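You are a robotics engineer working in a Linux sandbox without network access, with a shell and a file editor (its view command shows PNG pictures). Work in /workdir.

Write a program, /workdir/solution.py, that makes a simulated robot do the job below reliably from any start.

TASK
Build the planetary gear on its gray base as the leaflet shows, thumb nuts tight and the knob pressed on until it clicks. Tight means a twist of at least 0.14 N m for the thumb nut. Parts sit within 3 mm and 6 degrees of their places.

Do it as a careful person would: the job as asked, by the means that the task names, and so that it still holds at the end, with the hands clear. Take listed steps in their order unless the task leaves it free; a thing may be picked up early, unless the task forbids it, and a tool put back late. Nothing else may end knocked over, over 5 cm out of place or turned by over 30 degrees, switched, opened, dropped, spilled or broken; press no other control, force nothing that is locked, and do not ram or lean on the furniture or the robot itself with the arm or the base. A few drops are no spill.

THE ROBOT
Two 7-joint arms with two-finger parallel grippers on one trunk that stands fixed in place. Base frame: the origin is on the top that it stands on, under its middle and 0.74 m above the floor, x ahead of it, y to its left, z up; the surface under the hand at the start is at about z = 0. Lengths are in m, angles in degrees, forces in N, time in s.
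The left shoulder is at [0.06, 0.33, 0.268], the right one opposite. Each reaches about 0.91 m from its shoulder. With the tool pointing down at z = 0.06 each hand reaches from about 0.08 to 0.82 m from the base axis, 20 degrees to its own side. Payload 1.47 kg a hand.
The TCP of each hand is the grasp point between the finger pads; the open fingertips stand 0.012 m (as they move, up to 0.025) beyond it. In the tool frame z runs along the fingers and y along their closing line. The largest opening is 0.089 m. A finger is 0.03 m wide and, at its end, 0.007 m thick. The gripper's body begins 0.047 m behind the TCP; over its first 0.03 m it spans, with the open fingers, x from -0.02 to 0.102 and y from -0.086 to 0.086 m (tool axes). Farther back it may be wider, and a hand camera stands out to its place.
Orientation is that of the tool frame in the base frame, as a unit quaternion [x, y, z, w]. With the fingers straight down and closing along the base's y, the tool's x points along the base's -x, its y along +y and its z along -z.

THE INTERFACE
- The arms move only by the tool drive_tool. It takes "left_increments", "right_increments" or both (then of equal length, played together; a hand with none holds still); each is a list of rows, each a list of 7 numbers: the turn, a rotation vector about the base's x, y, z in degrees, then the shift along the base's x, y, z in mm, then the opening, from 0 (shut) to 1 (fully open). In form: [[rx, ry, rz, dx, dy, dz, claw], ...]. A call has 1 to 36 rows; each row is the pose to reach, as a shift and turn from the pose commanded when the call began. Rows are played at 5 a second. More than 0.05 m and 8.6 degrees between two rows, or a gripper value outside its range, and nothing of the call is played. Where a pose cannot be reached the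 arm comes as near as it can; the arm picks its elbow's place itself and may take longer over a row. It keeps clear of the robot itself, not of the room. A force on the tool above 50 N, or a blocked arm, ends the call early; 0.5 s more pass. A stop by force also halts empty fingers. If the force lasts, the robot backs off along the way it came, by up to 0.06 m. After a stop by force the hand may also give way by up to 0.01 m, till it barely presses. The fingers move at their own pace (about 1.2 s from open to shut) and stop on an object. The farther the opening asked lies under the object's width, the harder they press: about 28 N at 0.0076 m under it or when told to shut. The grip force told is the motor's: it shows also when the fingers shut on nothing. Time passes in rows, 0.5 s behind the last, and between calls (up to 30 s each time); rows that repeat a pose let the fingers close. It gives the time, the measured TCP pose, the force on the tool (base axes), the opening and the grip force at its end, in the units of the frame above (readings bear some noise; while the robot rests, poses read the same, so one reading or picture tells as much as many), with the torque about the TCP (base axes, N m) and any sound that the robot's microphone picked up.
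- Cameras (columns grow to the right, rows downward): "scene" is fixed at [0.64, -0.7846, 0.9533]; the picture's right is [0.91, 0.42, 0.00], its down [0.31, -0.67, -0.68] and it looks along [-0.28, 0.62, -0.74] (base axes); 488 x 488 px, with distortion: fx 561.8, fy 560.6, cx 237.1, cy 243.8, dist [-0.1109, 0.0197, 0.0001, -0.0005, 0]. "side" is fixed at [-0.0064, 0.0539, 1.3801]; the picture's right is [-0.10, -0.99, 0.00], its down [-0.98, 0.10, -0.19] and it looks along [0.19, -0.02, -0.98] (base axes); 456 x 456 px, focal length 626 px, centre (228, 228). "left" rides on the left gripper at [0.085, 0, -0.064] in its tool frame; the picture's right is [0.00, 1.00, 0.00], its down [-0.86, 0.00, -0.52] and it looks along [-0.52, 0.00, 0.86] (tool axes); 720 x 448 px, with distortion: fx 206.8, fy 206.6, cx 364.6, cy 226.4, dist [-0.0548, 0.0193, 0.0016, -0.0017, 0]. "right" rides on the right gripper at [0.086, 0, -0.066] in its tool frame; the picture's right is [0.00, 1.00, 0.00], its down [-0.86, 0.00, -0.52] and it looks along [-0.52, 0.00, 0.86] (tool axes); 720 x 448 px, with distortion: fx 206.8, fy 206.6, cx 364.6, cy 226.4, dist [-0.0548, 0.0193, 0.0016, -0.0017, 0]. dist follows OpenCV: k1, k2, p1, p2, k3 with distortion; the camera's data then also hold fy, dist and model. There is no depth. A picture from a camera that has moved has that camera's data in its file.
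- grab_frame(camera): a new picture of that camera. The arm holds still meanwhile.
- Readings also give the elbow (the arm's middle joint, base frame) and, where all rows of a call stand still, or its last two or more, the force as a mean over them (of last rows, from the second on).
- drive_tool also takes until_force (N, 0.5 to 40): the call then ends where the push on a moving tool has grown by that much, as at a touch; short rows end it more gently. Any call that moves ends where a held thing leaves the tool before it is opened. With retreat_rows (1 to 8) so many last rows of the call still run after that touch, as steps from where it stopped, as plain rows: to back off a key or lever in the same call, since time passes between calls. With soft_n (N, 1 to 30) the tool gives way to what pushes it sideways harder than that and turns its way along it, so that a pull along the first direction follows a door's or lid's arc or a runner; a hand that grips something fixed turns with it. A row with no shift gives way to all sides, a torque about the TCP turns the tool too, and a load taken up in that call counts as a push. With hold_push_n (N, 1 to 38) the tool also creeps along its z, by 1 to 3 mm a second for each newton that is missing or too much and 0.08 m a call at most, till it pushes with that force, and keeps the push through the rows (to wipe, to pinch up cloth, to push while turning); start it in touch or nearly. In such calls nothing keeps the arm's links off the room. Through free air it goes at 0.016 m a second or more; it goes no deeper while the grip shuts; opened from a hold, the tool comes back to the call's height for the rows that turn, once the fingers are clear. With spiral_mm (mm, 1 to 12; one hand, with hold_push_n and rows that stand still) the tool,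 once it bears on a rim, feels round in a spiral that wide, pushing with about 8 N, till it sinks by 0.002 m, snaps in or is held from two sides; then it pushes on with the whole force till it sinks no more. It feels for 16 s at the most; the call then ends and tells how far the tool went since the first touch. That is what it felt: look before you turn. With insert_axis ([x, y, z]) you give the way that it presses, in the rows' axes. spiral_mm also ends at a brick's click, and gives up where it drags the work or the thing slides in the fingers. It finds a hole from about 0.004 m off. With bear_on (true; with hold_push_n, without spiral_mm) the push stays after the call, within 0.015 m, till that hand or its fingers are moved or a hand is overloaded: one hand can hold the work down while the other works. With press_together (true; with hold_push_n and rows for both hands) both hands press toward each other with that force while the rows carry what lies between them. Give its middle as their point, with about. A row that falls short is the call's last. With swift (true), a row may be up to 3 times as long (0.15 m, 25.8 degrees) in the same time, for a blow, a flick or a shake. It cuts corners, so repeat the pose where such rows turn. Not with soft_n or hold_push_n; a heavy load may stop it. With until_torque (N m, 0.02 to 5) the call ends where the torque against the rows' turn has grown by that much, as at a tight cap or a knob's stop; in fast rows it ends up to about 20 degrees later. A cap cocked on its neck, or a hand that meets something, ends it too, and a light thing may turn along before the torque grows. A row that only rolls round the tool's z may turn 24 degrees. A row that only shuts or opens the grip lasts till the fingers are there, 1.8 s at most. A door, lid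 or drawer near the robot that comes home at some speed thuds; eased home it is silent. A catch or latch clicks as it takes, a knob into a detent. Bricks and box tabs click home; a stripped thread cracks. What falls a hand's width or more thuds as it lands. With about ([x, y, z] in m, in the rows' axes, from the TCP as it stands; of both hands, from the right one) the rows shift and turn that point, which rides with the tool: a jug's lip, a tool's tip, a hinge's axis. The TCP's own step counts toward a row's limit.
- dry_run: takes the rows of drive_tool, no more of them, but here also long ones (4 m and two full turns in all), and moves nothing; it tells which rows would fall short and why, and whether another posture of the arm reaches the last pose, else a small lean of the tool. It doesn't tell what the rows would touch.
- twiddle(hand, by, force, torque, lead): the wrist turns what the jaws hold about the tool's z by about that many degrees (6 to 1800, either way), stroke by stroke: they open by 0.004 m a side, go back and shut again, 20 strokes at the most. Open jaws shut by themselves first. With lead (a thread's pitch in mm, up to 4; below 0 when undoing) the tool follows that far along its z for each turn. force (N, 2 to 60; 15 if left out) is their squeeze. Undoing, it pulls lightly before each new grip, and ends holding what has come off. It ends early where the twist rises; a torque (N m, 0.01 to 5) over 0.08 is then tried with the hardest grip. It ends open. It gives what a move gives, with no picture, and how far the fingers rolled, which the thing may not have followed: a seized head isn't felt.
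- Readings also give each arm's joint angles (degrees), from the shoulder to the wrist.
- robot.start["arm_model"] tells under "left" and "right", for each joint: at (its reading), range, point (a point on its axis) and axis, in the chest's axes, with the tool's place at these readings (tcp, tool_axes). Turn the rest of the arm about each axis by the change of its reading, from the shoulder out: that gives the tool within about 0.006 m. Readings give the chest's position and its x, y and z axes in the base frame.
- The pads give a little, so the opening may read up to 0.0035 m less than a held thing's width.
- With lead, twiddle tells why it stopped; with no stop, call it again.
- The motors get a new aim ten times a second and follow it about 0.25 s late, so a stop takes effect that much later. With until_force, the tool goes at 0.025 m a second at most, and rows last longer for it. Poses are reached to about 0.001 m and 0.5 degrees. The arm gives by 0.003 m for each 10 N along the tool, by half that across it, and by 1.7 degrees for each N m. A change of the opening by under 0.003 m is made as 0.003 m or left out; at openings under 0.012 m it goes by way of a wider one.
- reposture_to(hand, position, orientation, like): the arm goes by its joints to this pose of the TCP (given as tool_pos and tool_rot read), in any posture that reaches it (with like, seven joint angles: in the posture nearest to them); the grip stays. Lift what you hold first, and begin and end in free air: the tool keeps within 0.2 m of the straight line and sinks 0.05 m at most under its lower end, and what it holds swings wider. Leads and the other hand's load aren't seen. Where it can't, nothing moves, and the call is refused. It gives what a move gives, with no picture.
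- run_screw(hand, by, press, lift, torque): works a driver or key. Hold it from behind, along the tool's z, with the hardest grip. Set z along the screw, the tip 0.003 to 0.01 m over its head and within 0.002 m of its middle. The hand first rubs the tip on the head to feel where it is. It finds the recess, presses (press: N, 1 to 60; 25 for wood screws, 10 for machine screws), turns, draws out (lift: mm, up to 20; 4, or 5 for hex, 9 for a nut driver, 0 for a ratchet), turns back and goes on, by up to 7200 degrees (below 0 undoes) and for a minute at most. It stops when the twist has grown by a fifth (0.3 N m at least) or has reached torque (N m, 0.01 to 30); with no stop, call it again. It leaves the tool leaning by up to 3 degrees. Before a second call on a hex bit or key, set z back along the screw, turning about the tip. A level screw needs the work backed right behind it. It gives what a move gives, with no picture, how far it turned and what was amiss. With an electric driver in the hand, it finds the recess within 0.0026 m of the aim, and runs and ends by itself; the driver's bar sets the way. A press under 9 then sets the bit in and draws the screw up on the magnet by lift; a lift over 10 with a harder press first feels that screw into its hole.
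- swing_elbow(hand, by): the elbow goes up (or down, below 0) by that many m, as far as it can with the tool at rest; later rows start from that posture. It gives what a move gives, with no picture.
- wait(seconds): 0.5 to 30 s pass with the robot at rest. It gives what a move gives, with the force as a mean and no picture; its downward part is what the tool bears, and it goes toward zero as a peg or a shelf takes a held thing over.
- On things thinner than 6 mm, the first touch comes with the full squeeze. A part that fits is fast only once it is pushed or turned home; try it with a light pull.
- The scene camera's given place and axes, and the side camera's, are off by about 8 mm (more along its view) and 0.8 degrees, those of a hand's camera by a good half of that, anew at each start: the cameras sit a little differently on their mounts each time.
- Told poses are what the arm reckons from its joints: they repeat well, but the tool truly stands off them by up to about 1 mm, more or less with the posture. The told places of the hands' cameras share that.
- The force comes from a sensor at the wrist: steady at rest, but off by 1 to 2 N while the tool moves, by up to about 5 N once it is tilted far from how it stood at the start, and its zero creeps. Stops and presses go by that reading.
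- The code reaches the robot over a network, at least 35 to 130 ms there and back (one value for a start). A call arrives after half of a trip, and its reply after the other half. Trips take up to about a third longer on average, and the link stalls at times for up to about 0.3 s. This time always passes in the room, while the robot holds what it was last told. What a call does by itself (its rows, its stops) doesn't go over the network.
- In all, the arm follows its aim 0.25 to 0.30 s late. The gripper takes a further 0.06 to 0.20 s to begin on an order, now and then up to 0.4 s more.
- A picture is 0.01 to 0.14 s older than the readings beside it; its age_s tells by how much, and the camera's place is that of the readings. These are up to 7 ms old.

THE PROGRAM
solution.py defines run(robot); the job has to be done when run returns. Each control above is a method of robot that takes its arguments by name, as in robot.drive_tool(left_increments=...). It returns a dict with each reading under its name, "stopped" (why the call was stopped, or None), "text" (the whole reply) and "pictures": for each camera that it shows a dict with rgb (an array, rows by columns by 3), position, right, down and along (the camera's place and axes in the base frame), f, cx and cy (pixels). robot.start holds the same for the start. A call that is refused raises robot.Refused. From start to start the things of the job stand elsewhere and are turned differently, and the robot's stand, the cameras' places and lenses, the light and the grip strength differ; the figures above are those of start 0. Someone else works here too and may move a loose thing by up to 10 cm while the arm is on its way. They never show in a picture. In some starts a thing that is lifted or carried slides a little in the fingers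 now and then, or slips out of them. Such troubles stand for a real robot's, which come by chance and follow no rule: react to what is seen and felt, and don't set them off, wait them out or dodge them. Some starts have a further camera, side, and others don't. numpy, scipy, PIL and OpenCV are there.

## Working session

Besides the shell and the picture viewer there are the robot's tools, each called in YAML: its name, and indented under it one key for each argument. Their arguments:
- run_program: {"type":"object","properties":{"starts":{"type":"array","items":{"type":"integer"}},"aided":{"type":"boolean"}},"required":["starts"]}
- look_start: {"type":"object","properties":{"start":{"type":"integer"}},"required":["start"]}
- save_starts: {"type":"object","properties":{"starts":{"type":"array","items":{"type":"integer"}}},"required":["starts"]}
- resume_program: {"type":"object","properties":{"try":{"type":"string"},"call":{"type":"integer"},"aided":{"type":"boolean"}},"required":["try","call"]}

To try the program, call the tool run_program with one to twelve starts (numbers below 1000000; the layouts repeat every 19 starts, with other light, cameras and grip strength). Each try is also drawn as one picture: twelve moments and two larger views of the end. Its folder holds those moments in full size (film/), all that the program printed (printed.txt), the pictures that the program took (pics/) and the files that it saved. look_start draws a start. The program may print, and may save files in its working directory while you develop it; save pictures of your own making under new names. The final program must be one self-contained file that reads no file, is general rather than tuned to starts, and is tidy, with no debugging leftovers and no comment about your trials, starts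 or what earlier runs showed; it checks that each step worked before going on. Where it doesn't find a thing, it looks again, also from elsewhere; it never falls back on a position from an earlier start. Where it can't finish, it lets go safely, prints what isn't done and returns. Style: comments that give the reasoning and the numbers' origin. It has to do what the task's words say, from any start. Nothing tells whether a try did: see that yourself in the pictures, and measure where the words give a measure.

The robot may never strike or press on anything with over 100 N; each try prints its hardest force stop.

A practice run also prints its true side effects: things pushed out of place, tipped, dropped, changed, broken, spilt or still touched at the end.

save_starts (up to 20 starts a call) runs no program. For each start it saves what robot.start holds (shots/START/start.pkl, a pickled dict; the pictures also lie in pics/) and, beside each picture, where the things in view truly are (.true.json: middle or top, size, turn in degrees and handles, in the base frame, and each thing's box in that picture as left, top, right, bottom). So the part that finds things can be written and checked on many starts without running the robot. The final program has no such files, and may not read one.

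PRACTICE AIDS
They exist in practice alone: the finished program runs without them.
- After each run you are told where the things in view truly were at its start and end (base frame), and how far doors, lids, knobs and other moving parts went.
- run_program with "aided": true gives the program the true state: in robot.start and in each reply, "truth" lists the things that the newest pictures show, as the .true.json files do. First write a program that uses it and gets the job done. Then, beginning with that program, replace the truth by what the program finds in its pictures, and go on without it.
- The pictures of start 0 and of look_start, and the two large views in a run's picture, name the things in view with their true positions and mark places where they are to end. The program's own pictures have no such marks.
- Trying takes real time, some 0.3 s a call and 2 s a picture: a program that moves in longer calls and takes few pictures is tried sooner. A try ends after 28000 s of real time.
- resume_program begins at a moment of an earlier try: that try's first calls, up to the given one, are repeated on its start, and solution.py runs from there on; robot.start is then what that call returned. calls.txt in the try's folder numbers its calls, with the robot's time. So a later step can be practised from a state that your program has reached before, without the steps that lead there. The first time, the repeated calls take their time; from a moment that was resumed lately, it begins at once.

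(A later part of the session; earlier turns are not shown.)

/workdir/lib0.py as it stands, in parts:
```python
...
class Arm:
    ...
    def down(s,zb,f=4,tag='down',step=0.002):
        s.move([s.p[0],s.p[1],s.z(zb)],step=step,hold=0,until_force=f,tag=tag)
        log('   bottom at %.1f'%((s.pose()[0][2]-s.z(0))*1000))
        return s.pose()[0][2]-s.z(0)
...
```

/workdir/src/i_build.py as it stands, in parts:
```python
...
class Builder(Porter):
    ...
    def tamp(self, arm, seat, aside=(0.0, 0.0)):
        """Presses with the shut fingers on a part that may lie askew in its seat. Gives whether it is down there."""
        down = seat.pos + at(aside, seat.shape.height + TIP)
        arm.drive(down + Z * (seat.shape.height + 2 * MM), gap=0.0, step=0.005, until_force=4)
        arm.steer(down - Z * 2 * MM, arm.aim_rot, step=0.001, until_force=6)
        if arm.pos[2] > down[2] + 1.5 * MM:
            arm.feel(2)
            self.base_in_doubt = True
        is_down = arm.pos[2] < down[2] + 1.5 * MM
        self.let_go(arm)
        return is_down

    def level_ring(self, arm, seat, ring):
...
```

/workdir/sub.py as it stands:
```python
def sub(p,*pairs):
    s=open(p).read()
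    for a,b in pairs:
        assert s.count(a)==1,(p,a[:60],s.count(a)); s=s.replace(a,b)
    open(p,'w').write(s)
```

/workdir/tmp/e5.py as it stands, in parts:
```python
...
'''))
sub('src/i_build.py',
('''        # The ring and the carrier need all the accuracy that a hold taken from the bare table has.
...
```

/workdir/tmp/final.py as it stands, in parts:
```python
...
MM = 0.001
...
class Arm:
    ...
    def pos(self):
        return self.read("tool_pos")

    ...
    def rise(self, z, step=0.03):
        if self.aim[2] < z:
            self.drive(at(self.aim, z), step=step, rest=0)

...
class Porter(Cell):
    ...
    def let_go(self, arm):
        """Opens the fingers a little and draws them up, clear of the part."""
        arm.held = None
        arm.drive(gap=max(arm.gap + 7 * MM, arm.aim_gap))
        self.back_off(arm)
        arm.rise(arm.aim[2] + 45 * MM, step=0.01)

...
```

```bash
cd /workdir; for d in runs/04[2-9]* runs/05*; do [ -f $d/log.txt ] && grep -A1 -m1 "g0.0 {'until_force': 6}" $d/log.txt | cut -c1-130 | tr '\n' '|' ; echo $d; done | cut -c1-250 | head -70
```

```text
 194 driv l 290 [316.0 279.3 46.1] y179.4 F[-0.1 0.3 0.3] T[-0.05 -0.04 0.00] g0.0 {'until_force': 6}  | 195 driv l 291 [316.5 279.2 47.1] y179.4 F[-1.1 0.2 4.5] T[-0.07 0.02 0.01] g8.0   |runs/042_start100
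  96 driv l 152 [315.0 28.6 46.3] y120.0 F[-0.5 0.7 2.7] T[0.04 0.05 0.00] g0.0 {'until_force': 6}  |  97 driv l 154 [315.7 28.4 46.8] y120.0 F[1.0 1.4 3.7] T[0.05 0.08 -0.01] g7.6   |runs/042_start101
  89 driv r 142 [314.6 181.3 46.7] y-119.7 F[-0.3 -0.1 2.5] T[-0.04 0.00 0.02] g0.0 {'until_force': 6}  |  90 driv r 143 [315.6 181.4 47.5] y-119.9 F[0.6 -0.6 4.1] T[-0.03 0.00 0.01] g7.6   |runs/042_start102
 121 driv l 205 [314.9 77.9 46.5] y119.3 F[0.5 -0.8 2.1] T[0.03 0.07 0.01] g0.0 {'until_force': 6}  | 122 driv l 206 [315.5 77.9 47.1] y119.3 F[0.7 0.5 4.4] T[0.02 0.08 -0.01] g7.7   |runs/042_start103
 133 driv l 188 [314.8 379.3 46.1] y179.7 F[0.1 0.4 1.4] T[-0.03 -0.04 0.02] g0.0 {'until_force': 6}  | 134 driv l 189 [314.8 379.6 46.7] y179.7 F[0.5 -1.3 3.2] T[-0.05 0.00 0.02] g7.5   |runs/042_start104
 113 driv l 181 [312.7 180.7 46.1] y119.9 F[0.0 0.0 0.7] T[0.00 0.00 -0.01] g0.0 {'until_force': 6} STOP the force on the tool cha| 114 driv l 182 [312.8 180.6 46.7] y119.9 F[0.5 0.5 2.3] T[-0.02 -0.01 0.00] g7.9   |runs/042_start105
  86 driv l 140 [315.0 178.6 46.3] y120.2 F[-0.6 0.4 3.0] T[0.01 0.07 -0.01] g0.0 {'until_force': 6}  |  87 driv l 141 [315.7 178.7 47.0] y120.2 F[0.3 0.8 3.9] T[0.05 0.06 -0.03] g7.8   |runs/042_start106
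  82 driv l 130 [314.6 180.7 46.5] y120.1 F[-0.6 0.9 2.9] T[-0.08 0.03 0.02] g0.0 {'until_force': 6}  |  83 driv l 131 [315.1 180.3 47.0] y120.1 F[-0.9 0.7 4.4] T[-0.05 -0.01 0.03] g7.6   |runs/042_start107
  90 driv l 152 [313.9 129.8 46.4] y119.9 F[-1.2 0.9 3.1] T[-0.02 -0.02 -0.01] g0.0 {'until_force': 6}  |  91 driv l 153 [313.7 129.6 46.7] y119.9 F[-1.7 0.9 4.9] T[-0.01 -0.03 0.00] g3.2   |runs/042_start108
 220 driv l 290 [314.5 178.2 46.3] y120.7 F[-1.2 -1.0 2.8] T[0.07 0.03 0.01] g0.0 {'until_force': 6}  | 221 driv l 291 [314.1 178.5 46.8] y120.7 F[-0.9 0.0 5.3] T[0.10 0.01 0.01] g6.4   |runs/042_start109
 292 driv l 408 [315.0 180.9 45.5] y60.6 F[0.4 0.3 0.1] T[-0.01 0.05 0.01] g0.0 {'until_force': 6}  | 293 driv l 410 [315.3 180.7 46.1] y60.6 F[0.9 -0.9 1.5] T[0.02 0.01 0.01] g7.6   |runs/043_start110
 306 driv l 421 [316.4 130.4 46.6] y60.1 F[1.2 0.8 2.8] T[-0.02 0.02 0.02] g0.0 {'until_force': 6}  | 307 driv l 423 [316.9 130.5 47.1] y60.0 F[-0.5 -0.2 5.3] T[-0.05 0.03 0.00] g6.3   |runs/043_start111
  86 driv l 147 [314.9 79.2 46.6] y120.1 F[0.0 -0.3 2.1] T[0.03 -0.03 0.01] g0.0 {'until_force': 6}  |  87 driv l 149 [315.1 79.1 47.1] y120.1 F[-0.6 0.4 3.3] T[0.02 -0.02 0.00] g5.9   |runs/043_start112
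  94 driv l 150 [316.0 179.2 46.4] y120.3 F[0.1 -0.1 0.2] T[0.01 0.01 -0.01] g0.0 {'until_force': 6} STOP the force on the tool ch|  95 driv l 151 [316.4 179.3 46.9] y120.2 F[1.0 0.5 1.9] T[0.00 0.03 0.00] g7.5   |runs/043_start113
 108 driv l 174 [316.4 79.9 46.4] y120.2 F[-0.1 0.2 2.3] T[-0.01 0.00 0.01] g0.0 {'until_force': 6}  | 109 driv l 175 [316.1 80.1 47.1] y120.1 F[-0.6 0.6 4.9] T[-0.07 -0.07 0.01] g7.7   |runs/043_start114
 287 driv l 408 [315.3 78.9 46.3] y-179.7 F[-0.5 -0.4 2.8] T[0.19 0.02 0.01] g0.0 {'until_force': 6}  | 288 driv l 410 [315.5 78.0 46.9] y-179.7 F[-0.4 -1.7 3.6] T[0.12 0.04 0.03] g7.6   |runs/043_start115
 508 driv l 644 [315.5 278.6 46.5] y-59.9 F[0.0 -0.8 1.6] T[0.14 -0.01 0.03] g0.0 {'until_force': 6}  | 509 driv l 645 [316.2 279.0 47.1] y-59.9 F[-0.5 0.0 5.2] T[0.18 0.02 0.04] g7.9   |runs/043_start116
 110 driv l 164 [314.7 178.6 46.4] y119.7 F[0.5 0.3 2.2] T[-0.03 0.07 0.00] g0.0 {'until_force': 6}  | 111 driv l 165 [315.0 178.3 47.0] y119.7 F[-0.1 0.2 4.4] T[-0.06 0.06 -0.02] g7.6   |runs/043_start117
  90 driv l 155 [314.0 129.5 46.6] y-179.7 F[-0.2 -0.3 0.4] T[-0.03 -0.04 0.00] g0.0 {'until_force': 6}  |  91 driv l 157 [314.4 128.8 46.9] y-179.7 F[-0.8 -1.1 3.2] T[-0.01 0.01 0.02] g7.5   |runs/043_start118
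runs/044_start115
  98 driv l 160 [314.6 128.2 46.4] y119.6 F[-0.5 0.7 2.8] T[-0.06 0.01 -0.01] g0.0 {'until_force': 6}  |  99 driv l 162 [313.9 128.4 47.1] y120.0 F[-0.6 0.5 3.8] T[-0.05 0.02 -0.01] g6.5   |runs/045_start70
 106 driv l 165 [317.0 178.8 46.7] y120.3 F[-0.2 0.3 2.3] T[-0.02 0.00 -0.01] g0.0 {'until_force': 6}  [('head pan, tilt', [15.6, | 107 driv l 166 [316.5 178.5 47.2] y120.3 F[-0.2 -1.8 3.6] T[-0.08 0.11 -0.01] g8.0   [('head pan, tilt', [15.6, 64.8])
  86 driv l 140 [314.6 280.3 46.8] y-179.0 F[-0.8 -0.2 3.0] T[0.05 0.03 0.00] g0.0 {'until_force': 6}  |  87 driv l 142 [314.3 280.2 47.3] y-178.9 F[-0.1 -0.1 3.5] T[0.00 0.00 0.01] g6.0   |runs/045_start78
 188 driv l 263 [316.0 179.0 46.1] y-178.6 F[0.5 -0.1 0.4] T[0.02 0.07 0.00] g0.0 {'until_force': 6}  | 189 driv l 264 [315.8 179.0 46.6] y-178.6 F[-0.1 1.4 2.7] T[0.01 0.09 0.00] g7.6   |runs/045_start79
runs/046_start78
runs/047_start78
runs/048_start78
runs/049_start78
 102 driv l 178 [316.5 279.6 46.6] y-179.5 F[-0.5 0.1 2.4] T[-0.03 -0.06 0.01] g0.0 {'until_force': 6}  | 103 driv l 179 [316.8 279.4 47.1] y-179.5 F[-1.5 -0.6 4.8] T[0.00 -0.03 0.03] g7.6   |runs/050_start100
 103 driv l 164 [313.8 179.2 46.4] y120.4 F[-0.2 0.3 1.4] T[-0.02 0.02 -0.01] g0.0 {'until_force': 6}  | 104 driv l 165 [314.7 178.9 46.8] y120.5 F[0.2 1.0 4.1] T[0.02 0.00 0.01] g7.7   |runs/050_start109
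 101 driv l 165 [315.0 181.4 45.5] y120.4 F[-0.2 0.0 0.0] T[0.00 -0.04 0.01] g0.0 {'until_force': 6}  | 102 driv l 166 [315.3 181.5 45.9] y120.4 F[0.5 0.3 1.8] T[0.03 0.05 0.00] g8.0   |runs/050_start110
 112 driv l 187 [316.7 130.0 46.5] y179.2 F[-0.5 0.6 2.8] T[-0.01 -0.01 0.00] g0.0 {'until_force': 6}  | 113 driv l 188 [316.9 129.4 47.0] y179.1 F[-0.4 -1.5 2.8] T[-0.04 0.02 0.02] g8.1   |runs/050_start111
 114 driv l 191 [314.4 78.6 46.4] y119.9 F[-0.7 0.0 2.7] T[0.10 0.02 0.02] g0.0 {'until_force': 6}  | 115 driv l 192 [315.0 78.5 46.9] y119.9 F[0.2 0.5 3.7] T[0.14 0.00 0.01] g7.6   |runs/050_start115
  97 driv l 152 [315.8 278.6 46.5] y179.7 F[-0.9 0.1 3.6] T[0.01 0.02 0.00] g0.0 {'until_force': 6}  |  98 driv l 154 [315.7 278.7 46.9] y179.7 F[-1.2 -1.9 4.5] T[-0.03 0.01 0.01] g7.9   |runs/050_start116
 103 driv l 165 [315.5 79.1 46.3] y120.0 F[-0.2 0.2 0.6] T[0.00 -0.03 0.01] g0.0 {'until_force': 6}  | 104 driv l 167 [315.2 78.9 46.9] y120.0 F[-0.7 0.6 3.2] T[-0.01 -0.02 0.00] g5.9   |runs/051_start112
  95 driv l 150 [316.7 179.0 46.4] y179.7 F[-0.4 -0.1 2.4] T[0.03 0.01 -0.01] g0.0 {'until_force': 6}  |  96 driv l 151 [316.6 179.0 46.8] y179.7 F[-0.6 -0.3 5.2] T[0.03 0.01 -0.01] g6.0   |runs/051_start113
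 133 driv l 183 [315.6 278.6 46.4] y120.3 F[-0.3 0.1 2.7] T[-0.01 0.01 0.02] g0.0 {'until_force': 6}  | 134 driv l 184 [316.4 278.9 47.3] y120.3 F[0.2 -0.1 0.7] T[0.01 0.00 0.02] g13.2  STOP the force on the tool passed its limit at |runs/051_start11
  87 driv l 143 [314.1 280.9 46.8] y-179.7 F[1.0 0.9 2.8] T[0.04 -0.02 0.00] g0.0 {'until_force': 6}  |  88 driv l 144 [313.6 280.6 47.3] y-179.8 F[0.1 0.9 4.7] T[0.03 0.02 0.01] g7.5   |runs/051_start78
```

```bash
cd /workdir; cp -r src tmp/src_v8; python3 - <<'E'
from sub import sub
sub('src/i_build.py',("""        is_down = arm.pos[2] < down[2] + 1.5 * MM
        self.let_go(arm)
        return is_down
""","""        is_down = arm.pos[2] < down[2] + 1.5 * MM
        arm.rise(arm.aim[2] + 45 * MM, step=0.01)   # still shut: fingers that open while they bear can jam
        return is_down
"""))
E
cat src/*.py > tmp/final.py; sh py.sh tmp/lint.py; cp tmp/final.py solution.py; cat src/g_cell.py
```

```text
few blanks at 498 ass Tier:
few blanks at 829 def shift(direction, size):
undefined []
unused ['_']
unused attrs set()
1932 lines


# ---------------------------------------------------------------------------------------------
# Getting about the table
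# ---------------------------------------------------------------------------------------------

LEAFLET_AHEAD = 0.24    # the hands keep clear of leaflets so far ahead of the base's middle


class Cell:
    """Both arms, the room round them and what is known to stand on the table."""

    def __init__(self, robot):
        self.robot = robot
        self.arms = self.left, self.right = Arm(robot, "left"), Arm(robot, "right")
        self.base = None        # (x, y) of the base's middle
        self.base_in_doubt = False
        self.foot = LEAFLET_AHEAD, 0.0      # till it is measured: where the leaflet stands, and that line's slope
        self.things = []        # what stands loose on the table
        self.missed = []        # what no longer stands where it stood
        self.seated = []        # the parts built in, in the base's frame
        self.racked = [0, 1, 2]     # which of the rack's holes still have a pin

    def short_of_leaflets(self, places):
        """How far places lie in front of the leaflets' foot, and how far beside the leaflets.

        This kit's is 0.43 m wide and faces the base; the other kit's begins 0.52 m to the right of it.
        """
        ahead, left = (places[:, :2] - self.base).T
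        front = np.where(left > -0.37, self.foot[0] + self.foot[1] * left, LEAFLET_AHEAD) - ahead
        return front, np.minimum(np.abs(left) - 0.215, left + 0.52)

    def clearance(self, pos, rot, gap, but=None, loose=True):
        """How near the hand comes to anything but one part, or to fixed things alone, when lowered to this pose."""
        balls = hand_balls(gap)
        p, r = pos + rot.apply(balls[:, :3]), balls[:, 3]
        # The leaflets lean back by 30 degrees; the wall runs 0.5 m to the left of the base.
        front, beside = self.short_of_leaflets(p)
        leaflets, wall = np.maximum(front * 0.866 + p[:, 2] * 0.5, beside) - r, self.base[1] + 0.5 - p[:, 1] - r
        # Upright things as (x, y, radius, top): the table, the mast with its clamp, the arms' columns with their feet.
        posts = [(0, 0, 9, 0), (0, 0, 0.04, 2), (0.02, 0, 0.055, 0.11)]
        for x, y, _ in (arm.shoulder for arm in self.arms):
            posts += [(x, y, 0.07, 0.4), (x + 0.014, y, 0.064, 0.095)]
        if loose:
            others = [thing for thing in self.things + self.built(self.left) if thing is not but]
            posts += [post for thing in others for post in thing.posts()]
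        x, y, radius, top = np.transpose(posts)[..., None]
        # Heights are known best, so room above a thing counts eightfold. The distance from the leaflets
        # counts for less, and least on long moves, whose way the arm picks itself.
        room = np.maximum(np.hypot(p[:, 0] - x, p[:, 1] - y) - radius - r, 8 * (p[:, 2] - top - r))
        return float(min(room.min(), wall.min(), leaflets.min() / (3 if loose else 5)))

    def column_near(self, pos):
        """The arm whose column's foot is within a pad's width of a place, or None."""
        return next((arm for arm in self.arms if arm.distance(pos) < 0.12), None)

    def built(self, arm):
        """The base with its studs and all that is built on it, where this arm reckons them to be."""
        studs = [Thing(STUD, at(xy, BASE_TOP), spin(0)) for xy in STUDS]
        return [arm.base] + [thing.out_of(arm.base.pos, arm.base.rot) for thing in studs + self.seated]

    def way_is_free(self, arm, pos, rot):
        """Whether hand and elbow, on their arc round the shoulder, stay clear of leaflets and wall."""
        def state(p, r):
            b = arm.bearing(p)
            return np.array([arm.distance(p), b, p[2], (bearing_of(r.apply([0, 1, 0])) - 90 - b) % 360])

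        way = [(at(arm.shoulder[:2] + polar(d, b), z), tool(b + turn))
               for d, b, z, turn in np.linspace(state(arm.aim, arm.aim_rot), state(pos, rot), 16)]
        room = [self.clearance(p, r, arm.aim_gap, loose=False) for p, r in way]
        bent = [arm.posture(p, tool(arm.bearing(p) + 180)) is None for p, _ in way]
        return min(room) >= min(7 * MM, room[0], room[-1]) - MM and any(bent) <= (bent[0] or bent[-1])

    def go(self, arm, pos, rot):
        """Takes a hand to a pose above all loose things. Gives whether it got there."""
        other = self.right if arm is self.left else self.left
        if not other.parked:
            self.park(other)
        return self.swing(arm, pos, rot)

    def swing(self, arm, pos, rot):
        """Moves one arm; where the direct way isn't free, it is drawn in first. Gives whether it got there."""
        def drawn_in(p, r):
            inner = arm.within_reach(np.minimum(p, at(self.base + [0.1, 0.25], 1.0)), 0.33)
            return inner, spin(arm.bearing(inner) - arm.bearing(p)) * r

        arm.rise(min(TRAVEL_Z, pos[2]))
        if arm.posture(pos, rot) is None:
            return False
        stops = [(pos, rot)]
        if self.base is not None and not self.way_is_free(arm, pos, rot):
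            stops = [drawn_in(arm.aim, arm.aim_rot), drawn_in(pos, rot)] + stops
        return [arm.travel(*stop) for stop in stops][-1]

    def park(self, arm):
        """Puts a hand high and to its own side, out of the other's way."""
        if self.base is None:
            y = 0.36 if arm is self.left else -0.42
        else:
            y = max(0.36, self.base[1] + 0.34) if arm is self.left else min(-0.42, self.base[1] - 0.7)
        pos = arm.within_reach(np.array([0.27, y, 0.38]))
        arm.parked = self.swing(arm, pos, tool(arm.bearing(pos) - 25 * arm.sign))

    def hover(self, arm, xy, z, yaw):
        """Goes as near to an upright pose as the arm allows, and takes a picture there."""
        pos = arm.within_reach(at(xy, z))
        for change in (0, 15, -30):     # the wrist has a blind sector of 14 degrees
            rot = tool(yaw + change)
            if (self.base is None or self.clearance(pos, rot, arm.aim_gap, loose=False) > 0) and self.go(arm, pos, rot):
                return arm.view()
        return None

    def find_base(self):
        """Finds the base: in the first pictures, else from above the table."""
        best = max(find_square(View(self.robot.start["pictures"][arm.side], arm.mount)) for arm in self.arms)
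        for arm, x, y in ((self.left, 0.36, 0.15), (self.left, 0.36, 0.34), (self.right, 0.36, -0.1),
                          (self.left, 0.48, 0.15), (self.right, 0.36, -0.35)):
            if best[0] > 0.85:
                break
            view = self.hover(arm, (x, y), 0.3, 0)
            best = max(best, find_square(view)) if view else best
        if best[0] < 0.7:
            raise Stuck("the base was not found")
        self.base = np.array(best[1:3])
        self.left.wall = self.base[1] + 0.49
        return best[1:]

    def calibrate(self, arm, guess):
        """Calibrates one hand's camera on the base. Gives whether it worked."""
        views = []
        for quarter in range(4):
            yaw = arm.bearing(self.base) + 45 + 90 * quarter
            # Two heights tell a tilted camera from a shifted one. At the lower one the open
            # fingers are still 19 mm above the tallest loose part, the sun.
            for out, z in ((0.04, 0.15), (CAMERA_OUT, 0.095))[::1 if quarter % 2 == 0 else -1]:
                views.append(self.hover(arm, self.base + polar(out, yaw), z, yaw))
        views = [view for view in views if view]
        for depth in (0, -15 * MM, 15 * MM) if len(views) >= 4 else ():
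            mount, base, met = calibrate(views, guess, depth)
            if met > 0.5:
                arm.mount, arm.base = mount, Thing(BASE, at(base, 0.0), spin(base[2]))
                merit, *foot = find_leaflet(views, base[:2])
                if merit > 0.55:
                    self.foot = foot
                return True
        return False

    def base_stands(self, arm, view):
        """Whether a picture shows the base where it was. One picture tells its place to about 1 mm."""
        seen = arm.base.moved().fit([view], ON_A_LEVEL, (5, 3, 1.5, 1.2))
        off = np.linalg.norm(seen.pos - arm.base.pos) + STUD_CIRCLE * (seen.rot * arm.base.rot.inv()).magnitude()
        return seen.merit > 0.25 and off < 1.8 * MM

    def follow_base(self):
        """Measures the base's place anew; it stands loose, and the twist on a nut can shift it."""
        arm, views = self.look_round(self.base)
        was, reaches = arm.base, (8, 5, 3, 1.5, 1.2)
        now = was.moved().fit(views, ON_A_LEVEL, reaches)
        if now.merit < 0.3 and views:
            _, x, y, yaw = max(map(find_square, views))
            now = Thing(BASE, (x, y, 0), spin(was.yaw + wrap(yaw - was.yaw, 90))).fit(views, ON_A_LEVEL, reaches)
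        if now.merit < 0.3:
            raise Stuck("the base is no longer to be seen")
        for arm in self.arms:
            arm.base = Thing(BASE, arm.base.pos + now.pos - was.pos, spin(arm.base.yaw + now.yaw - was.yaw))
        self.base, self.base_in_doubt = self.left.base.pos[:2], False

    def on_table(self, places):
        """Which places lie beside the base, short of the table's far end and not on a leaflet's pictures."""
        local = self.left.base.rot.inv().apply(places - self.left.base.pos)
        front, beside = self.short_of_leaflets(places)
        return (np.abs(local[:, :2]).max(1) > BASE_HALF) & (front > np.where(beside > -20 * MM, -0.17, -5 * MM))

    def note(self, view, kinds):
        """Brings the list of loose things up to date with a picture."""
        def slant(thing):
            return np.linalg.norm((thing.pos - view.place)[:2]) / view.place[2]

        def shown(thing):
            return thing.edges(view)[3]

        old = [thing for thing in self.things if thing.shape in kinds and thing.stands and slant(thing) < STEEPEST]
        found = [thing for shape in kinds for thing in candidates(view, shape, spins(shape), 0.0, self.on_table)]
        # The rack's outline is the same either way round; its holes tell which way it lies.
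        found += [Thing(RACK, thing.pos, spin(180) * thing.rot) for thing in found if thing.shape is RACK]
        for thing in found:
            thing.fit([view], ON_A_LEVEL, (6, 4, 1.5, 1.2) if thing.shape is RACK else (3, 2, 1.5, 1.2))
        anew = [Thing(thing.shape, thing.pos, thing.rot).fit([view], ON_A_LEVEL, (5, 3, 1.5, 1.2)) for thing in old]
        found = [thing for thing in found + anew if thing.merit > LEAST_MERIT[thing.shape] and shown(thing) > 0.45]
        for thing in found:     # a slanting or partial sight is less sure
            thing.rank = thing.merit - LEAST_MERIT[thing.shape] - 0.2 * slant(thing) - 0.3 * (1 - shown(thing))
        # What is in plain view goes by this picture alone, unless it shows faintly, as in the hand's shadow.
        gone = [thing for thing, now in zip(old, anew) if slant(thing) < 0.7 and shown(thing) > 0.9
                and not FAINT < now.merit / LEAST_MERIT[thing.shape] <= 1]
        kept = [thing for thing in self.things if thing.hole is None and thing not in gone]
        # Of all that claim one spot, the best seen is believed.
        self.things = []
        for thing in sorted(found + kept, key=lambda thing: -thing.rank):
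            if not any(overlap(thing, other) for other in self.things):
                self.things.append(thing)
        self.missed += [thing for thing in gone if not any(overlap(thing, other) for other in self.things)]
        for rack in [thing for thing in self.things if thing.shape is RACK][:1]:
            self.things += self.pins(rack, self.racked)

    @staticmethod
    def pins(rack, holes):
        """The pins that stand in these holes of the rack."""
        pins = [Thing(PIN, rack.pos + rack.rot.apply(RACK_PINS[hole]), rack.rot, [rack]) for hole in holes]
        for pin, hole in zip(pins, holes):
            pin.hole, pin.rank = hole, 0.0
        return pins

    def spots(self, shift=0.0):
        """Places from which the pictures cover the table round the base; those of the right arm come first."""
        places = [(x + shift, self.base[1] + y + shift) for k, y in enumerate((-0.41, -0.19, 0.03, 0.25))
                  for x in (0.185, 0.345, 0.5)[::-1 if k % 2 else 1]]
        places.insert(3, (0.63, self.base[1] - 0.35 + shift))     # between the leaflets the table goes on
        return sorted(places, key=lambda xy: self.looker(xy) is self.left)

    def looker(self, xy):
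        return self.left if self.left.distance(xy) < 0.62 and xy[1] > -0.15 else self.right

    def survey(self, shift=0.0):
        """Looks over the whole table. With a shift it does so from other places."""
        for xy in self.spots(shift):
            view = self.hover(self.looker(xy), xy, 0.15, 0)
            if view:
                self.note(view, KINDS)

    def look_round(self, xy):
        """Pictures of a place from four sides, and the arm that took them."""
        arm = self.looker(xy)
        views = [self.hover(arm, xy, TRAVEL_Z, arm.bearing(xy) + turn) for turn in (45, 135, 225, 315)]
        return arm, [view for view in views if view]

    def search(self, shape, xy, arm, views, guesses=()):
        """Seeks a part that may lie anyhow near a place. Gives it or None. guesses are further poses to try."""
        def near(places, radius=0.14):
            return np.linalg.norm(places[:, :2] - xy, axis=1) < radius

        def resting(levels, tilts, allowed):
            most = 200 if shape is PIN else 6
            return [triangulate(thing, view, views) for view in views for level in levels for tilt in tilts
                    for thing in candidates(view, shape, tilted(shape, tilt), level, allowed, most)]

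        def on_the_table():
            return resting([0.0], RESTS[shape], lambda places: near(places) & self.on_table(places))

        def on_other_things():
            if shape in (RING, CARRIER):
                rough = by_colour(shape, views,
                                  lambda places: near(places, 0.2) & (self.short_of_leaflets(places)[0] > 0))
                return [thing.fit(views, ANYHOW, (6, 4)) for thing in rough]
            return resting([BASE_TOP, 45 * MM], np.arange(0, 91 if shape in EITHER_WAY else 181, 22.5),
                           lambda places: near(places) & (np.linalg.norm(places[:, :2] - self.base, axis=1) < 0.1))

        def judged(thing):
            # A chance fit lies on known things or among other edges. The gear has more edges than are modelled.
            weight = 0.3 if self.on_table(thing.middle[None])[0] else 0.15
            thing.merit += weight * (np.clip(thing.stands_out(views), -0.3, 0.6) - 0.1)
            return thing

        known = self.things + self.built(arm)
        for view in views:
            view.discount(known)
        found = [judged(Thing(shape, thing.pos, thing.rot, known).fit(views, ANYHOW, WIDE)) for thing in guesses]
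        for rough in (on_the_table, on_other_things):
            distinct = []
            for thing in sorted(rough(), key=lambda thing: -thing.merit):
                if len(distinct) < 16 and not any(alike(thing, one) for one in distinct) and thing.sunk(known) < 0.3:
                    distinct.append(thing)
            found += [judged(settled(thing, views, known)) for thing in distinct]
            best = max(found, key=lambda thing: thing.merit, default=None)
            if best and best.merit > max(LEAST_MERIT[shape] + 0.1, 0.4):
                break
        return best
```

run_program:
  starts: [119,120,121,122,123,124,125,126,127,128]

```text
start 119: the program ran to its end; ended at 1544 s after 652 calls; force stops 0; side effects: none; picture: runs/052_start119/film.png
truly, at the start (base frame, m): ball bearing middle [0.064, 0.073, 0.006], turned -24.0 degrees; planet pin middle [0.379, 0.111, 0.029], turned -90.0 degrees; flanged bushing middle [0.321, 0.078, 0.01], turned 19.0 degrees; planet gear middle [0.262, 0.142, 0.01], turned 41.0 degrees; tall spacer middle [0.505, 0.335, 0.013], turned -178.0 degrees; planet pin middle [0.379, 0.071, 0.029], turned -90.0 degrees; flanged bushing middle [0.421, -0.118, 0.01], turned 167.0 degrees; planet gear middle [0.286, -0.099, 0.01], turned -35.0 degrees; tall spacer middle [0.111, 0.135, 0.013], turned -108.0 degrees; planet pin middle [0.379, 0.031, 0.029], turned -90.0 degrees; flanged bushing middle [0.278, 0.019, 0.01], turned -56.0 degrees; planet gear middle [0.46, 0.009, 0.01], turned -155.0 degrees; tall spacer middle [0.494, -0.097, 0.013], turned 135.0 degrees; sun gear middle [0.496, 0.262, 0.032], turned 91.0 degrees; ring gear middle [0.215, 0.519, 0.009], turned 77.0 degrees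; carrier plate middle [0.394, 0.472, 0.009], turned -143.0 degrees
truly, at the end (base frame, m): ball bearing middle [0.056, 0.064, 0.006], turned -21.0 degrees; planet pin middle [0.298, 0.252, 0.029], turned -87.0 degrees; flanged bushing middle [0.298, 0.252, 0.028], turned 51.0 degrees; planet gear middle [0.298, 0.252, 0.032], turned 70.0 degrees; tall spacer middle [0.334, 0.248, 0.031], turned 125.0 degrees; planet pin middle [0.298, 0.31, 0.029], turned -17.0 degrees; flanged bushing middle [0.298, 0.31, 0.028], turned -144.0 degrees; planet gear middle [0.349, 0.281, 0.032], turned -25.0 degrees; tall spacer middle [0.277, 0.281, 0.031], turned -157.0 degrees; planet pin middle [0.349, 0.281, 0.029], turned -137.0 degrees; flanged bushing middle [0.349, 0.281, 0.028], turned -61.0 degrees; planet gear middle [0.298, 0.31, 0.032], turned -120.0 degrees; tall spacer middle [0.334, 0.314, 0.031], turned -165.0 degrees; sun gear middle [0.315, 0.281, 0.043], turned 92.0 degrees; ring gear middle [0.315, 0.281, 0.027], turned 8.0 degrees; carrier plate middle [0.317, 0.284, 0.052], turned 150.0 degrees
The bearing: stopped in row 2 (left hand): the held thing left the tool; the commanded pose is now the measured one.
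The bearing: the fingers didn't get down beside it.
The bearing: the fingers didn't get down beside it.
The bushing: it doesn't seem to sit in its place.
The planetary gear is built.

start 120: the program ran to its end; ended at 1646 s after 655 calls; force stops 0; side effects: none; picture: runs/052_start120/film.png
truly, at the start (base frame, m): ball bearing middle [0.166, -0.012, 0.006], turned -12.0 degrees; planet pin middle [0.388, -0.1, 0.029], turned -89.0 degrees; flanged bushing middle [0.184, -0.194, 0.01], turned -141.0 degrees; planet gear middle [0.355, -0.366, 0.01], turned -10.0 degrees; tall spacer middle [0.459, -0.06, 0.013], turned 114.0 degrees; planet pin middle [0.389, -0.14, 0.029], turned -89.0 degrees; flanged bushing middle [0.516, -0.098, 0.01], turned -174.0 degrees; planet gear middle [0.163, -0.084, 0.01], turned -8.0 degrees; tall spacer middle [0.325, -0.116, 0.013], turned 112.0 degrees; planet pin middle [0.39, -0.18, 0.029], turned -89.0 degrees; flanged bushing middle [0.211, 0.119, 0.01], turned -154.0 degrees; planet gear middle [0.417, -0.368, 0.01], turned 6.0 degrees; tall spacer middle [0.473, -0.162, 0.013], turned -134.0 degrees; sun gear middle [0.161, -0.285, 0.032], turned -23.0 degrees; ring gear middle [0.236, 0.268, 0.009], turned 102.0 degrees; carrier plate middle [0.408, 0.311, 0.009], turned -141.0 degrees
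truly, at the end (base frame, m): ball bearing middle [0.315, 0.029, 0.017], turned -75.0 degrees; planet pin middle [0.298, 0.0, 0.029], turned 6.0 degrees; flanged bushing middle [0.298, 0.059, 0.028], turned -73.0 degrees; planet gear middle [0.298, 0.058, 0.032], turned 58.0 degrees; tall spacer middle [0.334, -0.004, 0.031], turned 122.0 degrees; planet pin middle [0.298, 0.059, 0.029], turned 5.0 degrees; flanged bushing middle [0.298, 0.0, 0.028], turned -167.0 degrees; planet gear middle [0.299, 0.0, 0.032], turned 13.0 degrees; tall spacer middle [0.277, 0.03, 0.031], turned 125.0 degrees; planet pin middle [0.349, 0.03, 0.029], turned -114.0 degrees; flanged bushing middle [0.349, 0.03, 0.028], turned -131.0 degrees; planet gear middle [0.349, 0.03, 0.032], turned 109.0 degrees; tall spacer middle [0.333, 0.063, 0.031], turned -172.0 degrees; sun gear middle [0.315, 0.029, 0.044], turned -75.0 degrees; ring gear middle [0.316, 0.03, 0.027], turned 99.0 degrees; carrier plate middle [0.317, 0.032, 0.052], turned 150.0 degrees
The bearing: it is no longer where it was seen.
The planetary gear is built.

start 121: the program ran to its end; ended at 1374 s after 562 calls; force stops 0; side effects: none; picture: runs/052_start121/film.png
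truly, at the start (base frame, m): ball bearing middle [0.58, -0.167, 0.006], turned -31.0 degrees; planet pin middle [0.452, 0.034, 0.029], turned -110.0 degrees; flanged bushing middle [0.14, 0.182, 0.01], turned -12.0 degrees; planet gear middle [0.159, 0.096, 0.01], turned 145.0 degrees; tall spacer middle [0.139, -0.016, 0.013], turned -69.0 degrees; planet pin middle [0.438, -0.004, 0.029], turned -110.0 degrees; flanged bushing middle [0.484, 0.314, 0.01], turned -107.0 degrees; planet gear middle [0.25, -0.05, 0.01], turned 120.0 degrees; tall spacer middle [0.413, -0.233, 0.013], turned 175.0 degrees; planet pin middle [0.424, -0.041, 0.029], turned -110.0 degrees; flanged bushing middle [0.509, 0.114, 0.01], turned -43.0 degrees; planet gear middle [0.247, 0.038, 0.01], turned -48.0 degrees; tall spacer middle [0.431, -0.183, 0.013], turned -176.0 degrees; sun gear middle [0.287, -0.167, 0.032], turned -80.0 degrees; ring gear middle [0.238, 0.384, 0.009], turned -13.0 degrees; carrier plate middle [0.484, 0.415, 0.009], turned 31.0 degrees
truly, at the end (base frame, m): ball bearing middle [0.314, 0.18, 0.017], turned 18.0 degrees; planet pin middle [0.298, 0.151, 0.029], turned -103.0 degrees; flanged bushing middle [0.348, 0.181, 0.028], turned -14.0 degrees; planet gear middle [0.298, 0.152, 0.032], turned -171.0 degrees; tall spacer middle [0.277, 0.18, 0.031], turned -49.0 degrees; flanged bushing middle [0.297, 0.209, 0.028], turned -108.0 degrees; planet gear middle [0.348, 0.181, 0.032], turned 119.0 degrees; tall spacer middle [0.334, 0.147, 0.031], turned -130.0 degrees; planet pin middle [0.348, 0.18, 0.029], turned -148.0 degrees; flanged bushing middle [0.298, 0.151, 0.028], turned -27.0 degrees; planet gear middle [0.297, 0.209, 0.032], turned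 22.0 degrees; tall spacer middle [0.334, 0.214, 0.031], turned -92.0 degrees; sun gear middle [0.314, 0.18, 0.044], turned -25.0 degrees; ring gear middle [0.314, 0.181, 0.027], turned 0.0 degrees; carrier plate middle [0.316, 0.177, 0.052], turned 30.0 degrees; thumb nut middle [0.334, 0.213, 0.061], turned -80.0 degrees
The sun gear: things no longer stand where they were seen.
The planetary gear is built.

start 122: the program ran to its end; ended at 2150 s after 929 calls; force stops 0; side effects: none; picture: runs/052_start122/film.png
truly, at the start (base frame, m): ball bearing middle [0.535, -0.263, 0.006], turned -120.0 degrees; planet pin middle [0.326, -0.082, 0.029], turned -79.0 degrees; flanged bushing middle [0.068, -0.119, 0.01], turned 24.0 degrees; planet gear middle [0.183, 0.183, 0.01], turned -71.0 degrees; tall spacer middle [0.141, -0.207, 0.013], turned -14.0 degrees; planet pin middle [0.334, -0.121, 0.029], turned -79.0 degrees; flanged bushing middle [0.507, -0.022, 0.01], turned -45.0 degrees; planet gear middle [0.398, -0.282, 0.01], turned 131.0 degrees; tall spacer middle [0.174, -0.274, 0.013], turned 23.0 degrees; planet pin middle [0.341, -0.16, 0.029], turned -79.0 degrees; flanged bushing middle [0.095, -0.04, 0.01], turned -11.0 degrees; planet gear middle [0.085, 0.074, 0.01], turned 121.0 degrees; tall spacer middle [0.456, 0.097, 0.013], turned -81.0 degrees; sun gear middle [0.233, -0.186, 0.032], turned -1.0 degrees; ring gear middle [0.266, 0.377, 0.009], turned -126.0 degrees; carrier plate middle [0.463, 0.388, 0.009], turned -154.0 degrees
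truly, at the end (base frame, m): ball bearing middle [0.314, 0.08, 0.017], turned -74.0 degrees; planet pin middle [0.298, 0.05, 0.029], turned -23.0 degrees; flanged bushing middle [0.349, 0.08, 0.028], turned 54.0 degrees; planet gear middle [0.298, 0.05, 0.032], turned -47.0 degrees; tall spacer middle [0.334, 0.113, 0.031], turned -7.0 degrees; planet pin middle [0.298, 0.109, 0.029], turned 8.0 degrees; flanged bushing middle [0.298, 0.05, 0.028], turned 45.0 degrees; planet gear middle [0.298, 0.109, 0.032], turned -169.0 degrees; tall spacer middle [0.277, 0.079, 0.031], turned -22.0 degrees; planet pin middle [0.349, 0.08, 0.029], turned -115.0 degrees; flanged bushing middle [0.298, 0.109, 0.028], turned 2.0 degrees; planet gear middle [0.348, 0.079, 0.032], turned -119.0 degrees; tall spacer middle [0.334, 0.047, 0.031], turned -48.0 degrees; sun gear middle [0.314, 0.08, 0.044], turned -180.0 degrees; ring gear middle [0.315, 0.08, 0.027], turned 154.0 degrees; carrier plate middle [0.316, 0.082, 0.052], turned 150.0 degrees
The bushing: it slipped out of the fingers.
The sun gear: things no longer stand where they were seen.
The sun gear: it is no longer where it was seen.
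The sun gear: it slipped out of the fingers.
The sun gear: it had to be drawn out of a tight spot.
The spacer: it slipped out of the fingers.
The planetary gear is built.

start 123: the program ran to its end; ended at 1485 s after 617 calls; force stops 0; side effects: none; picture: runs/052_start123/film.png
truly, at the start (base frame, m): ball bearing middle [0.3, 0.102, 0.006], turned -54.0 degrees; planet pin middle [0.432, 0.245, 0.029], turned -90.0 degrees; flanged bushing middle [0.499, 0.439, 0.01], turned -105.0 degrees; planet gear middle [0.179, 0.376, 0.01], turned 38.0 degrees; tall spacer middle [0.461, 0.362, 0.013], turned 92.0 degrees; planet pin middle [0.432, 0.205, 0.029], turned -90.0 degrees; flanged bushing middle [0.212, 0.066, 0.01], turned -104.0 degrees; planet gear middle [0.192, 0.227, 0.01], turned -92.0 degrees; tall spacer middle [0.495, 0.476, 0.013], turned -13.0 degrees; planet pin middle [0.433, 0.165, 0.029], turned -90.0 degrees; flanged bushing middle [0.516, 0.11, 0.01], turned -77.0 degrees; planet gear middle [0.209, 0.008, 0.01], turned -18.0 degrees; tall spacer middle [0.364, 0.182, 0.013], turned -90.0 degrees; sun gear middle [0.325, 0.049, 0.032], turned -13.0 degrees; ring gear middle [0.111, 0.53, 0.009], turned -52.0 degrees; carrier plate middle [0.489, 0.628, 0.009], turned -130.0 degrees
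truly, at the end (base frame, m): ball bearing middle [0.315, 0.379, 0.017], turned -17.0 degrees; planet pin middle [0.298, 0.35, 0.029], turned -109.0 degrees; flanged bushing middle [0.298, 0.351, 0.028], turned -166.0 degrees; planet gear middle [0.298, 0.408, 0.032], turned -1.0 degrees; tall spacer middle [0.277, 0.38, 0.031], turned 126.0 degrees; planet pin middle [0.298, 0.408, 0.029], turned -32.0 degrees; flanged bushing middle [0.298, 0.408, 0.028], turned -18.0 degrees; planet gear middle [0.298, 0.351, 0.032], turned -50.0 degrees; tall spacer middle [0.334, 0.412, 0.031], turned -12.0 degrees; planet pin middle [0.349, 0.379, 0.029], turned 42.0 degrees; flanged bushing middle [0.349, 0.38, 0.028], turned 18.0 degrees; planet gear middle [0.349, 0.38, 0.032], turned 122.0 degrees; tall spacer middle [0.334, 0.347, 0.031], turned -79.0 degrees; sun gear middle [0.315, 0.379, 0.044], turned 31.0 degrees; ring gear middle [0.315, 0.38, 0.027], turned -120.0 degrees; carrier plate middle [0.317, 0.382, 0.052], turned 150.0 degrees
The planet gear: it slipped out of the fingers.
The spacer: it slipped out of the fingers.
The planetary gear is built.

start 124: the program ran to its end; ended at 1480 s after 607 calls; force stops 0; side effects: none; picture: runs/052_start124/film.png
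truly, at the start (base frame, m): ball bearing middle [0.479, -0.084, 0.006], turned -148.0 degrees; planet pin middle [0.37, -0.023, 0.029], turned -78.0 degrees; flanged bushing middle [0.307, -0.062, 0.01], turned -76.0 degrees; planet gear middle [0.45, 0.155, 0.01], turned 82.0 degrees; tall spacer middle [0.271, -0.123, 0.013], turned -125.0 degrees; planet pin middle [0.378, -0.063, 0.029], turned -78.0 degrees; flanged bushing middle [0.521, 0.028, 0.01], turned -17.0 degrees; planet gear middle [0.151, 0.03, 0.01], turned -107.0 degrees; tall spacer middle [0.285, -0.23, 0.013], turned -165.0 degrees; planet pin middle [0.386, -0.102, 0.029], turned -78.0 degrees; flanged bushing middle [0.212, 0.017, 0.01], turned -157.0 degrees; planet gear middle [0.218, -0.139, 0.01], turned 164.0 degrees; tall spacer middle [0.607, -0.142, 0.013], turned -94.0 degrees; sun gear middle [0.44, -0.247, 0.032], turned 138.0 degrees; ring gear middle [0.299, 0.434, 0.009], turned -50.0 degrees; carrier plate middle [0.483, 0.469, 0.009], turned 130.0 degrees
truly, at the end (base frame, m): ball bearing middle [0.314, 0.18, 0.017], turned -163.0 degrees; planet pin middle [0.297, 0.15, 0.029], turned -62.0 degrees; flanged bushing middle [0.297, 0.209, 0.028], turned -3.0 degrees; planet gear middle [0.348, 0.18, 0.032], turned 50.0 degrees; tall spacer middle [0.333, 0.147, 0.031], turned -88.0 degrees; planet pin middle [0.297, 0.209, 0.029], turned 6.0 degrees; flanged bushing middle [0.297, 0.15, 0.028], turned 12.0 degrees; planet gear middle [0.297, 0.15, 0.032], turned -118.0 degrees; tall spacer middle [0.277, 0.18, 0.031], turned -136.0 degrees; planet pin middle [0.348, 0.179, 0.029], turned -118.0 degrees; flanged bushing middle [0.348, 0.18, 0.028], turned -158.0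 degrees; planet gear middle [0.297, 0.208, 0.032], turned -119.0 degrees; tall spacer middle [0.333, 0.213, 0.031], turned -8.0 degrees; sun gear middle [0.314, 0.179, 0.044], turned 148.0 degrees; ring gear middle [0.314, 0.179, 0.027], turned -128.0 degrees; carrier plate middle [0.316, 0.176, 0.052], turned 30.0 degrees
The planetary gear is built.

start 125: the program ran to its end; ended at 1467 s after 605 calls; force stops 0; side effects: none; picture: runs/052_start125/film.png
truly, at the start (base frame, m): ball bearing middle [0.521, -0.15, 0.006], turned 134.0 degrees; planet pin middle [0.393, 0.02, 0.029], turned -86.0 degrees; flanged bushing middle [0.53, -0.004, 0.01], turned 89.0 degrees; planet gear middle [0.305, -0.081, 0.01], turned 88.0 degrees; tall spacer middle [0.324, 0.032, 0.013], turned -160.0 degrees; planet pin middle [0.396, -0.02, 0.029], turned -86.0 degrees; flanged bushing middle [0.542, 0.152, 0.01], turned 11.0 degrees; planet gear middle [0.468, -0.054, 0.01], turned -71.0 degrees; tall spacer middle [0.306, -0.168, 0.013], turned 69.0 degrees; planet pin middle [0.399, -0.06, 0.029], turned -86.0 degrees; flanged bushing middle [0.111, -0.087, 0.01], turned 7.0 degrees; planet gear middle [0.178, 0.125, 0.01], turned 149.0 degrees; tall spacer middle [0.174, -0.155, 0.013], turned 127.0 degrees; sun gear middle [0.218, -0.037, 0.032], turned -172.0 degrees; ring gear middle [0.184, 0.464, 0.009], turned -96.0 degrees; carrier plate middle [0.378, 0.466, 0.009], turned -104.0 degrees
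truly, at the end (base frame, m): ball bearing middle [0.315, 0.18, 0.017], turned -180.0 degrees; planet pin middle [0.298, 0.151, 0.029], turned -80.0 degrees; flanged bushing middle [0.297, 0.21, 0.028], turned 146.0 degrees; planet gear middle [0.297, 0.151, 0.032], turned -170.0 degrees; tall spacer middle [0.334, 0.147, 0.031], turned -133.0 degrees; planet pin middle [0.298, 0.209, 0.029], turned -10.0 degrees; planet gear middle [0.297, 0.21, 0.032], turned -25.0 degrees; tall spacer middle [0.334, 0.213, 0.031], turned 133.0 degrees; planet pin middle [0.348, 0.18, 0.029], turned -117.0 degrees; flanged bushing middle [0.348, 0.18, 0.028], turned 21.0 degrees; planet gear middle [0.348, 0.181, 0.032], turned 141.0 degrees; tall spacer middle [0.277, 0.18, 0.031], turned 168.0 degrees; sun gear middle [0.315, 0.181, 0.044], turned -146.0 degrees; ring gear middle [0.314, 0.18, 0.027], turned -163.0 degrees; carrier plate middle [0.311, 0.181, 0.052], turned -90.0 degrees; thumb nut middle [0.334, 0.213, 0.061], turned 178.0 degrees
The planet gear: it slipped out of the fingers.
The sun gear: things no longer stand where they were seen.
The planetary gear is built.

start 126: the program ran to its end; ended at 1322 s after 510 calls; force stops 0; side effects: none; picture: runs/052_start126/film.png
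truly, at the start (base frame, m): ball bearing middle [0.216, -0.044, 0.006], turned -77.0 degrees; planet pin middle [0.379, 0.032, 0.029], turned -94.0 degrees; flanged bushing middle [0.46, 0.208, 0.01], turned 2.0 degrees; planet gear middle [0.475, -0.082, 0.01], turned 57.0 degrees; tall spacer middle [0.244, -0.218, 0.013], turned -75.0 degrees; planet pin middle [0.376, -0.008, 0.029], turned -94.0 degrees; flanged bushing middle [0.443, 0.078, 0.01], turned 27.0 degrees; planet gear middle [0.155, 0.188, 0.01], turned -137.0 degrees; tall spacer middle [0.442, 0.251, 0.013], turned -165.0 degrees; planet pin middle [0.373, -0.048, 0.029], turned -94.0 degrees; flanged bushing middle [0.201, 0.033, 0.01], turned 56.0 degrees; planet gear middle [0.41, -0.225, 0.01], turned 129.0 degrees; tall spacer middle [0.268, 0.051, 0.013], turned -17.0 degrees; sun gear middle [0.3, -0.123, 0.032], turned 111.0 degrees; ring gear middle [0.305, 0.447, 0.009], turned 178.0 degrees; carrier plate middle [0.468, 0.427, 0.009], turned 84.0 degrees
truly, at the end (base frame, m): ball bearing middle [0.315, 0.18, 0.017], turned -13.0 degrees; planet pin middle [0.298, 0.151, 0.029], turned -77.0 degrees; flanged bushing middle [0.348, 0.18, 0.028], turned -58.0 degrees; planet gear middle [0.298, 0.151, 0.032], turned 71.0 degrees; tall spacer middle [0.334, 0.214, 0.031], turned 15.0 degrees; flanged bushing middle [0.298, 0.21, 0.028], turned 56.0 degrees; planet gear middle [0.298, 0.209, 0.032], turned -73.0 degrees; tall spacer middle [0.334, 0.147, 0.031], turned 165.0 degrees; planet pin middle [0.348, 0.18, 0.029], turned -136.0 degrees; flanged bushing middle [0.298, 0.151, 0.028], turned 85.0 degrees; planet gear middle [0.348, 0.181, 0.032], turned 121.0 degrees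; tall spacer middle [0.277, 0.18, 0.031], turned 5.0 degrees; sun gear middle [0.315, 0.18, 0.044], turned 150.0 degrees; ring gear middle [0.314, 0.181, 0.027], turned 137.0 degrees; carrier plate middle [0.317, 0.177, 0.052], turned 30.0 degrees; thumb nut middle [0.277, 0.18, 0.061], turned 51.0 degrees
The planetary gear is built.

start 127: the program ran to its end; ended at 1307 s after 510 calls; force stops 0; side effects: none; picture: runs/052_start127/film.png
truly, at the start (base frame, m): ball bearing middle [0.482, -0.214, 0.006], turned -72.0 degrees; planet pin middle [0.363, -0.017, 0.029], turned -90.0 degrees; flanged bushing middle [0.556, -0.147, 0.01], turned -138.0 degrees; planet gear middle [0.221, -0.197, 0.01], turned 145.0 degrees; tall spacer middle [0.208, -0.02, 0.013], turned -112.0 degrees; planet pin middle [0.363, -0.057, 0.029], turned -90.0 degrees; flanged bushing middle [0.126, 0.047, 0.01], turned 74.0 degrees; planet gear middle [0.417, -0.214, 0.01], turned -96.0 degrees; tall spacer middle [0.441, 0.139, 0.013], turned -162.0 degrees; planet pin middle [0.363, -0.097, 0.029], turned -90.0 degrees; flanged bushing middle [0.214, -0.066, 0.01], turned -134.0 degrees; planet gear middle [0.147, 0.22, 0.01], turned -145.0 degrees; tall spacer middle [0.316, -0.106, 0.013], turned 106.0 degrees; sun gear middle [0.471, 0.197, 0.032], turned 71.0 degrees; ring gear middle [0.271, 0.38, 0.009], turned 40.0 degrees; carrier plate middle [0.475, 0.373, 0.009], turned 86.0 degrees
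truly, at the end (base frame, m): ball bearing middle [0.315, 0.13, 0.017], turned -85.0 degrees; planet pin middle [0.298, 0.101, 0.029], turned -79.0 degrees; flanged bushing middle [0.298, 0.101, 0.028], turned -93.0 degrees; planet gear middle [0.348, 0.13, 0.032], turned 165.0 degrees; tall spacer middle [0.334, 0.097, 0.031], turned -94.0 degrees; planet pin middle [0.298, 0.159, 0.029], turned -22.0 degrees; flanged bushing middle [0.348, 0.13, 0.028], turned 14.0 degrees; planet gear middle [0.298, 0.101, 0.032], turned -73.0 degrees; tall spacer middle [0.334, 0.163, 0.031], turned -98.0 degrees; planet pin middle [0.349, 0.13, 0.029], turned -120.0 degrees; flanged bushing middle [0.298, 0.159, 0.028], turned -60.0 degrees; planet gear middle [0.298, 0.158, 0.032], turned -73.0 degrees; tall spacer middle [0.277, 0.13, 0.031], turned 58.0 degrees; sun gear middle [0.315, 0.13, 0.044], turned 63.0 degrees; ring gear middle [0.315, 0.129, 0.027], turned -35.0 degrees; carrier plate middle [0.316, 0.127, 0.052], turned 30.0 degrees
The planetary gear is built.

start 128: the program ran to its end; ended at 4643 s after 2264 calls; force stops 0; side effects: none; picture: runs/052_start128/film.png
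truly, at the start (base frame, m): ball bearing middle [0.397, -0.173, 0.006], turned -159.0 degrees; planet pin middle [0.398, 0.012, 0.029], turned -73.0 degrees; flanged bushing middle [0.3, -0.103, 0.01], turned -180.0 degrees; planet gear middle [0.137, 0.191, 0.01], turned -114.0 degrees; tall spacer middle [0.313, 0.016, 0.013], turned 130.0 degrees; planet pin middle [0.41, -0.026, 0.029], turned -73.0 degrees; flanged bushing middle [0.235, -0.206, 0.01], turned 81.0 degrees; planet gear middle [0.315, -0.161, 0.01], turned 109.0 degrees; tall spacer middle [0.199, 0.122, 0.013], turned 59.0 degrees; planet pin middle [0.421, -0.064, 0.029], turned -73.0 degrees; flanged bushing middle [0.49, -0.023, 0.01], turned 91.0 degrees; planet gear middle [0.12, -0.093, 0.01], turned 141.0 degrees; tall spacer middle [0.259, 0.006, 0.013], turned 149.0 degrees; sun gear middle [0.245, -0.139, 0.032], turned 85.0 degrees; ring gear middle [0.287, 0.457, 0.009], turned 151.0 degrees; carrier plate middle [0.454, 0.367, 0.009], turned 174.0 degrees
truly, at the end (base frame, m): ball bearing middle [0.315, 0.18, 0.017], turned -165.0 degrees; planet pin middle [0.298, 0.151, 0.029], turned -60.0 degrees; flanged bushing middle [0.298, 0.209, 0.028], turned -90.0 degrees; planet gear middle [0.137, 0.191, 0.01], turned -114.0 degrees; tall spacer middle [0.313, 0.016, 0.013], turned 130.0 degrees; planet pin middle [0.298, 0.209, 0.029], turned 27.0 degrees; flanged bushing middle [0.349, 0.18, 0.028], turned 95.0 degrees; planet gear middle [0.315, -0.161, 0.01], turned 109.0 degrees; tall spacer middle [0.199, 0.122, 0.013], turned 59.0 degrees; planet pin middle [0.349, 0.18, 0.029], turned -118.0 degrees; flanged bushing middle [0.55, 0.049, 0.008], turned 142.0 degrees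; planet gear middle [0.12, -0.093, 0.01], turned 141.0 degrees; tall spacer middle [0.259, 0.006, 0.013], turned 149.0 degrees; sun gear middle [0.245, -0.139, 0.032], turned 85.0 degrees; ring gear middle [0.287, 0.457, 0.009], turned 151.0 degrees; carrier plate middle [0.454, 0.367, 0.009], turned 174.0 degrees
The bushing: it slipped out of the fingers.
The bushing: it had to be drawn out of a tight spot.
The bushing: no hand can get at it.
The bushing: no hand can get at it.
The bushing: it had to be drawn out of a tight spot.
Stopped: the bushing could not be built in. Not done: bushing, planet gear, planet gear, planet gear, sun gear, ring gear, spacer, spacer, spacer, carrier, thumb nut, thumb nut, thumb nut, knob
```

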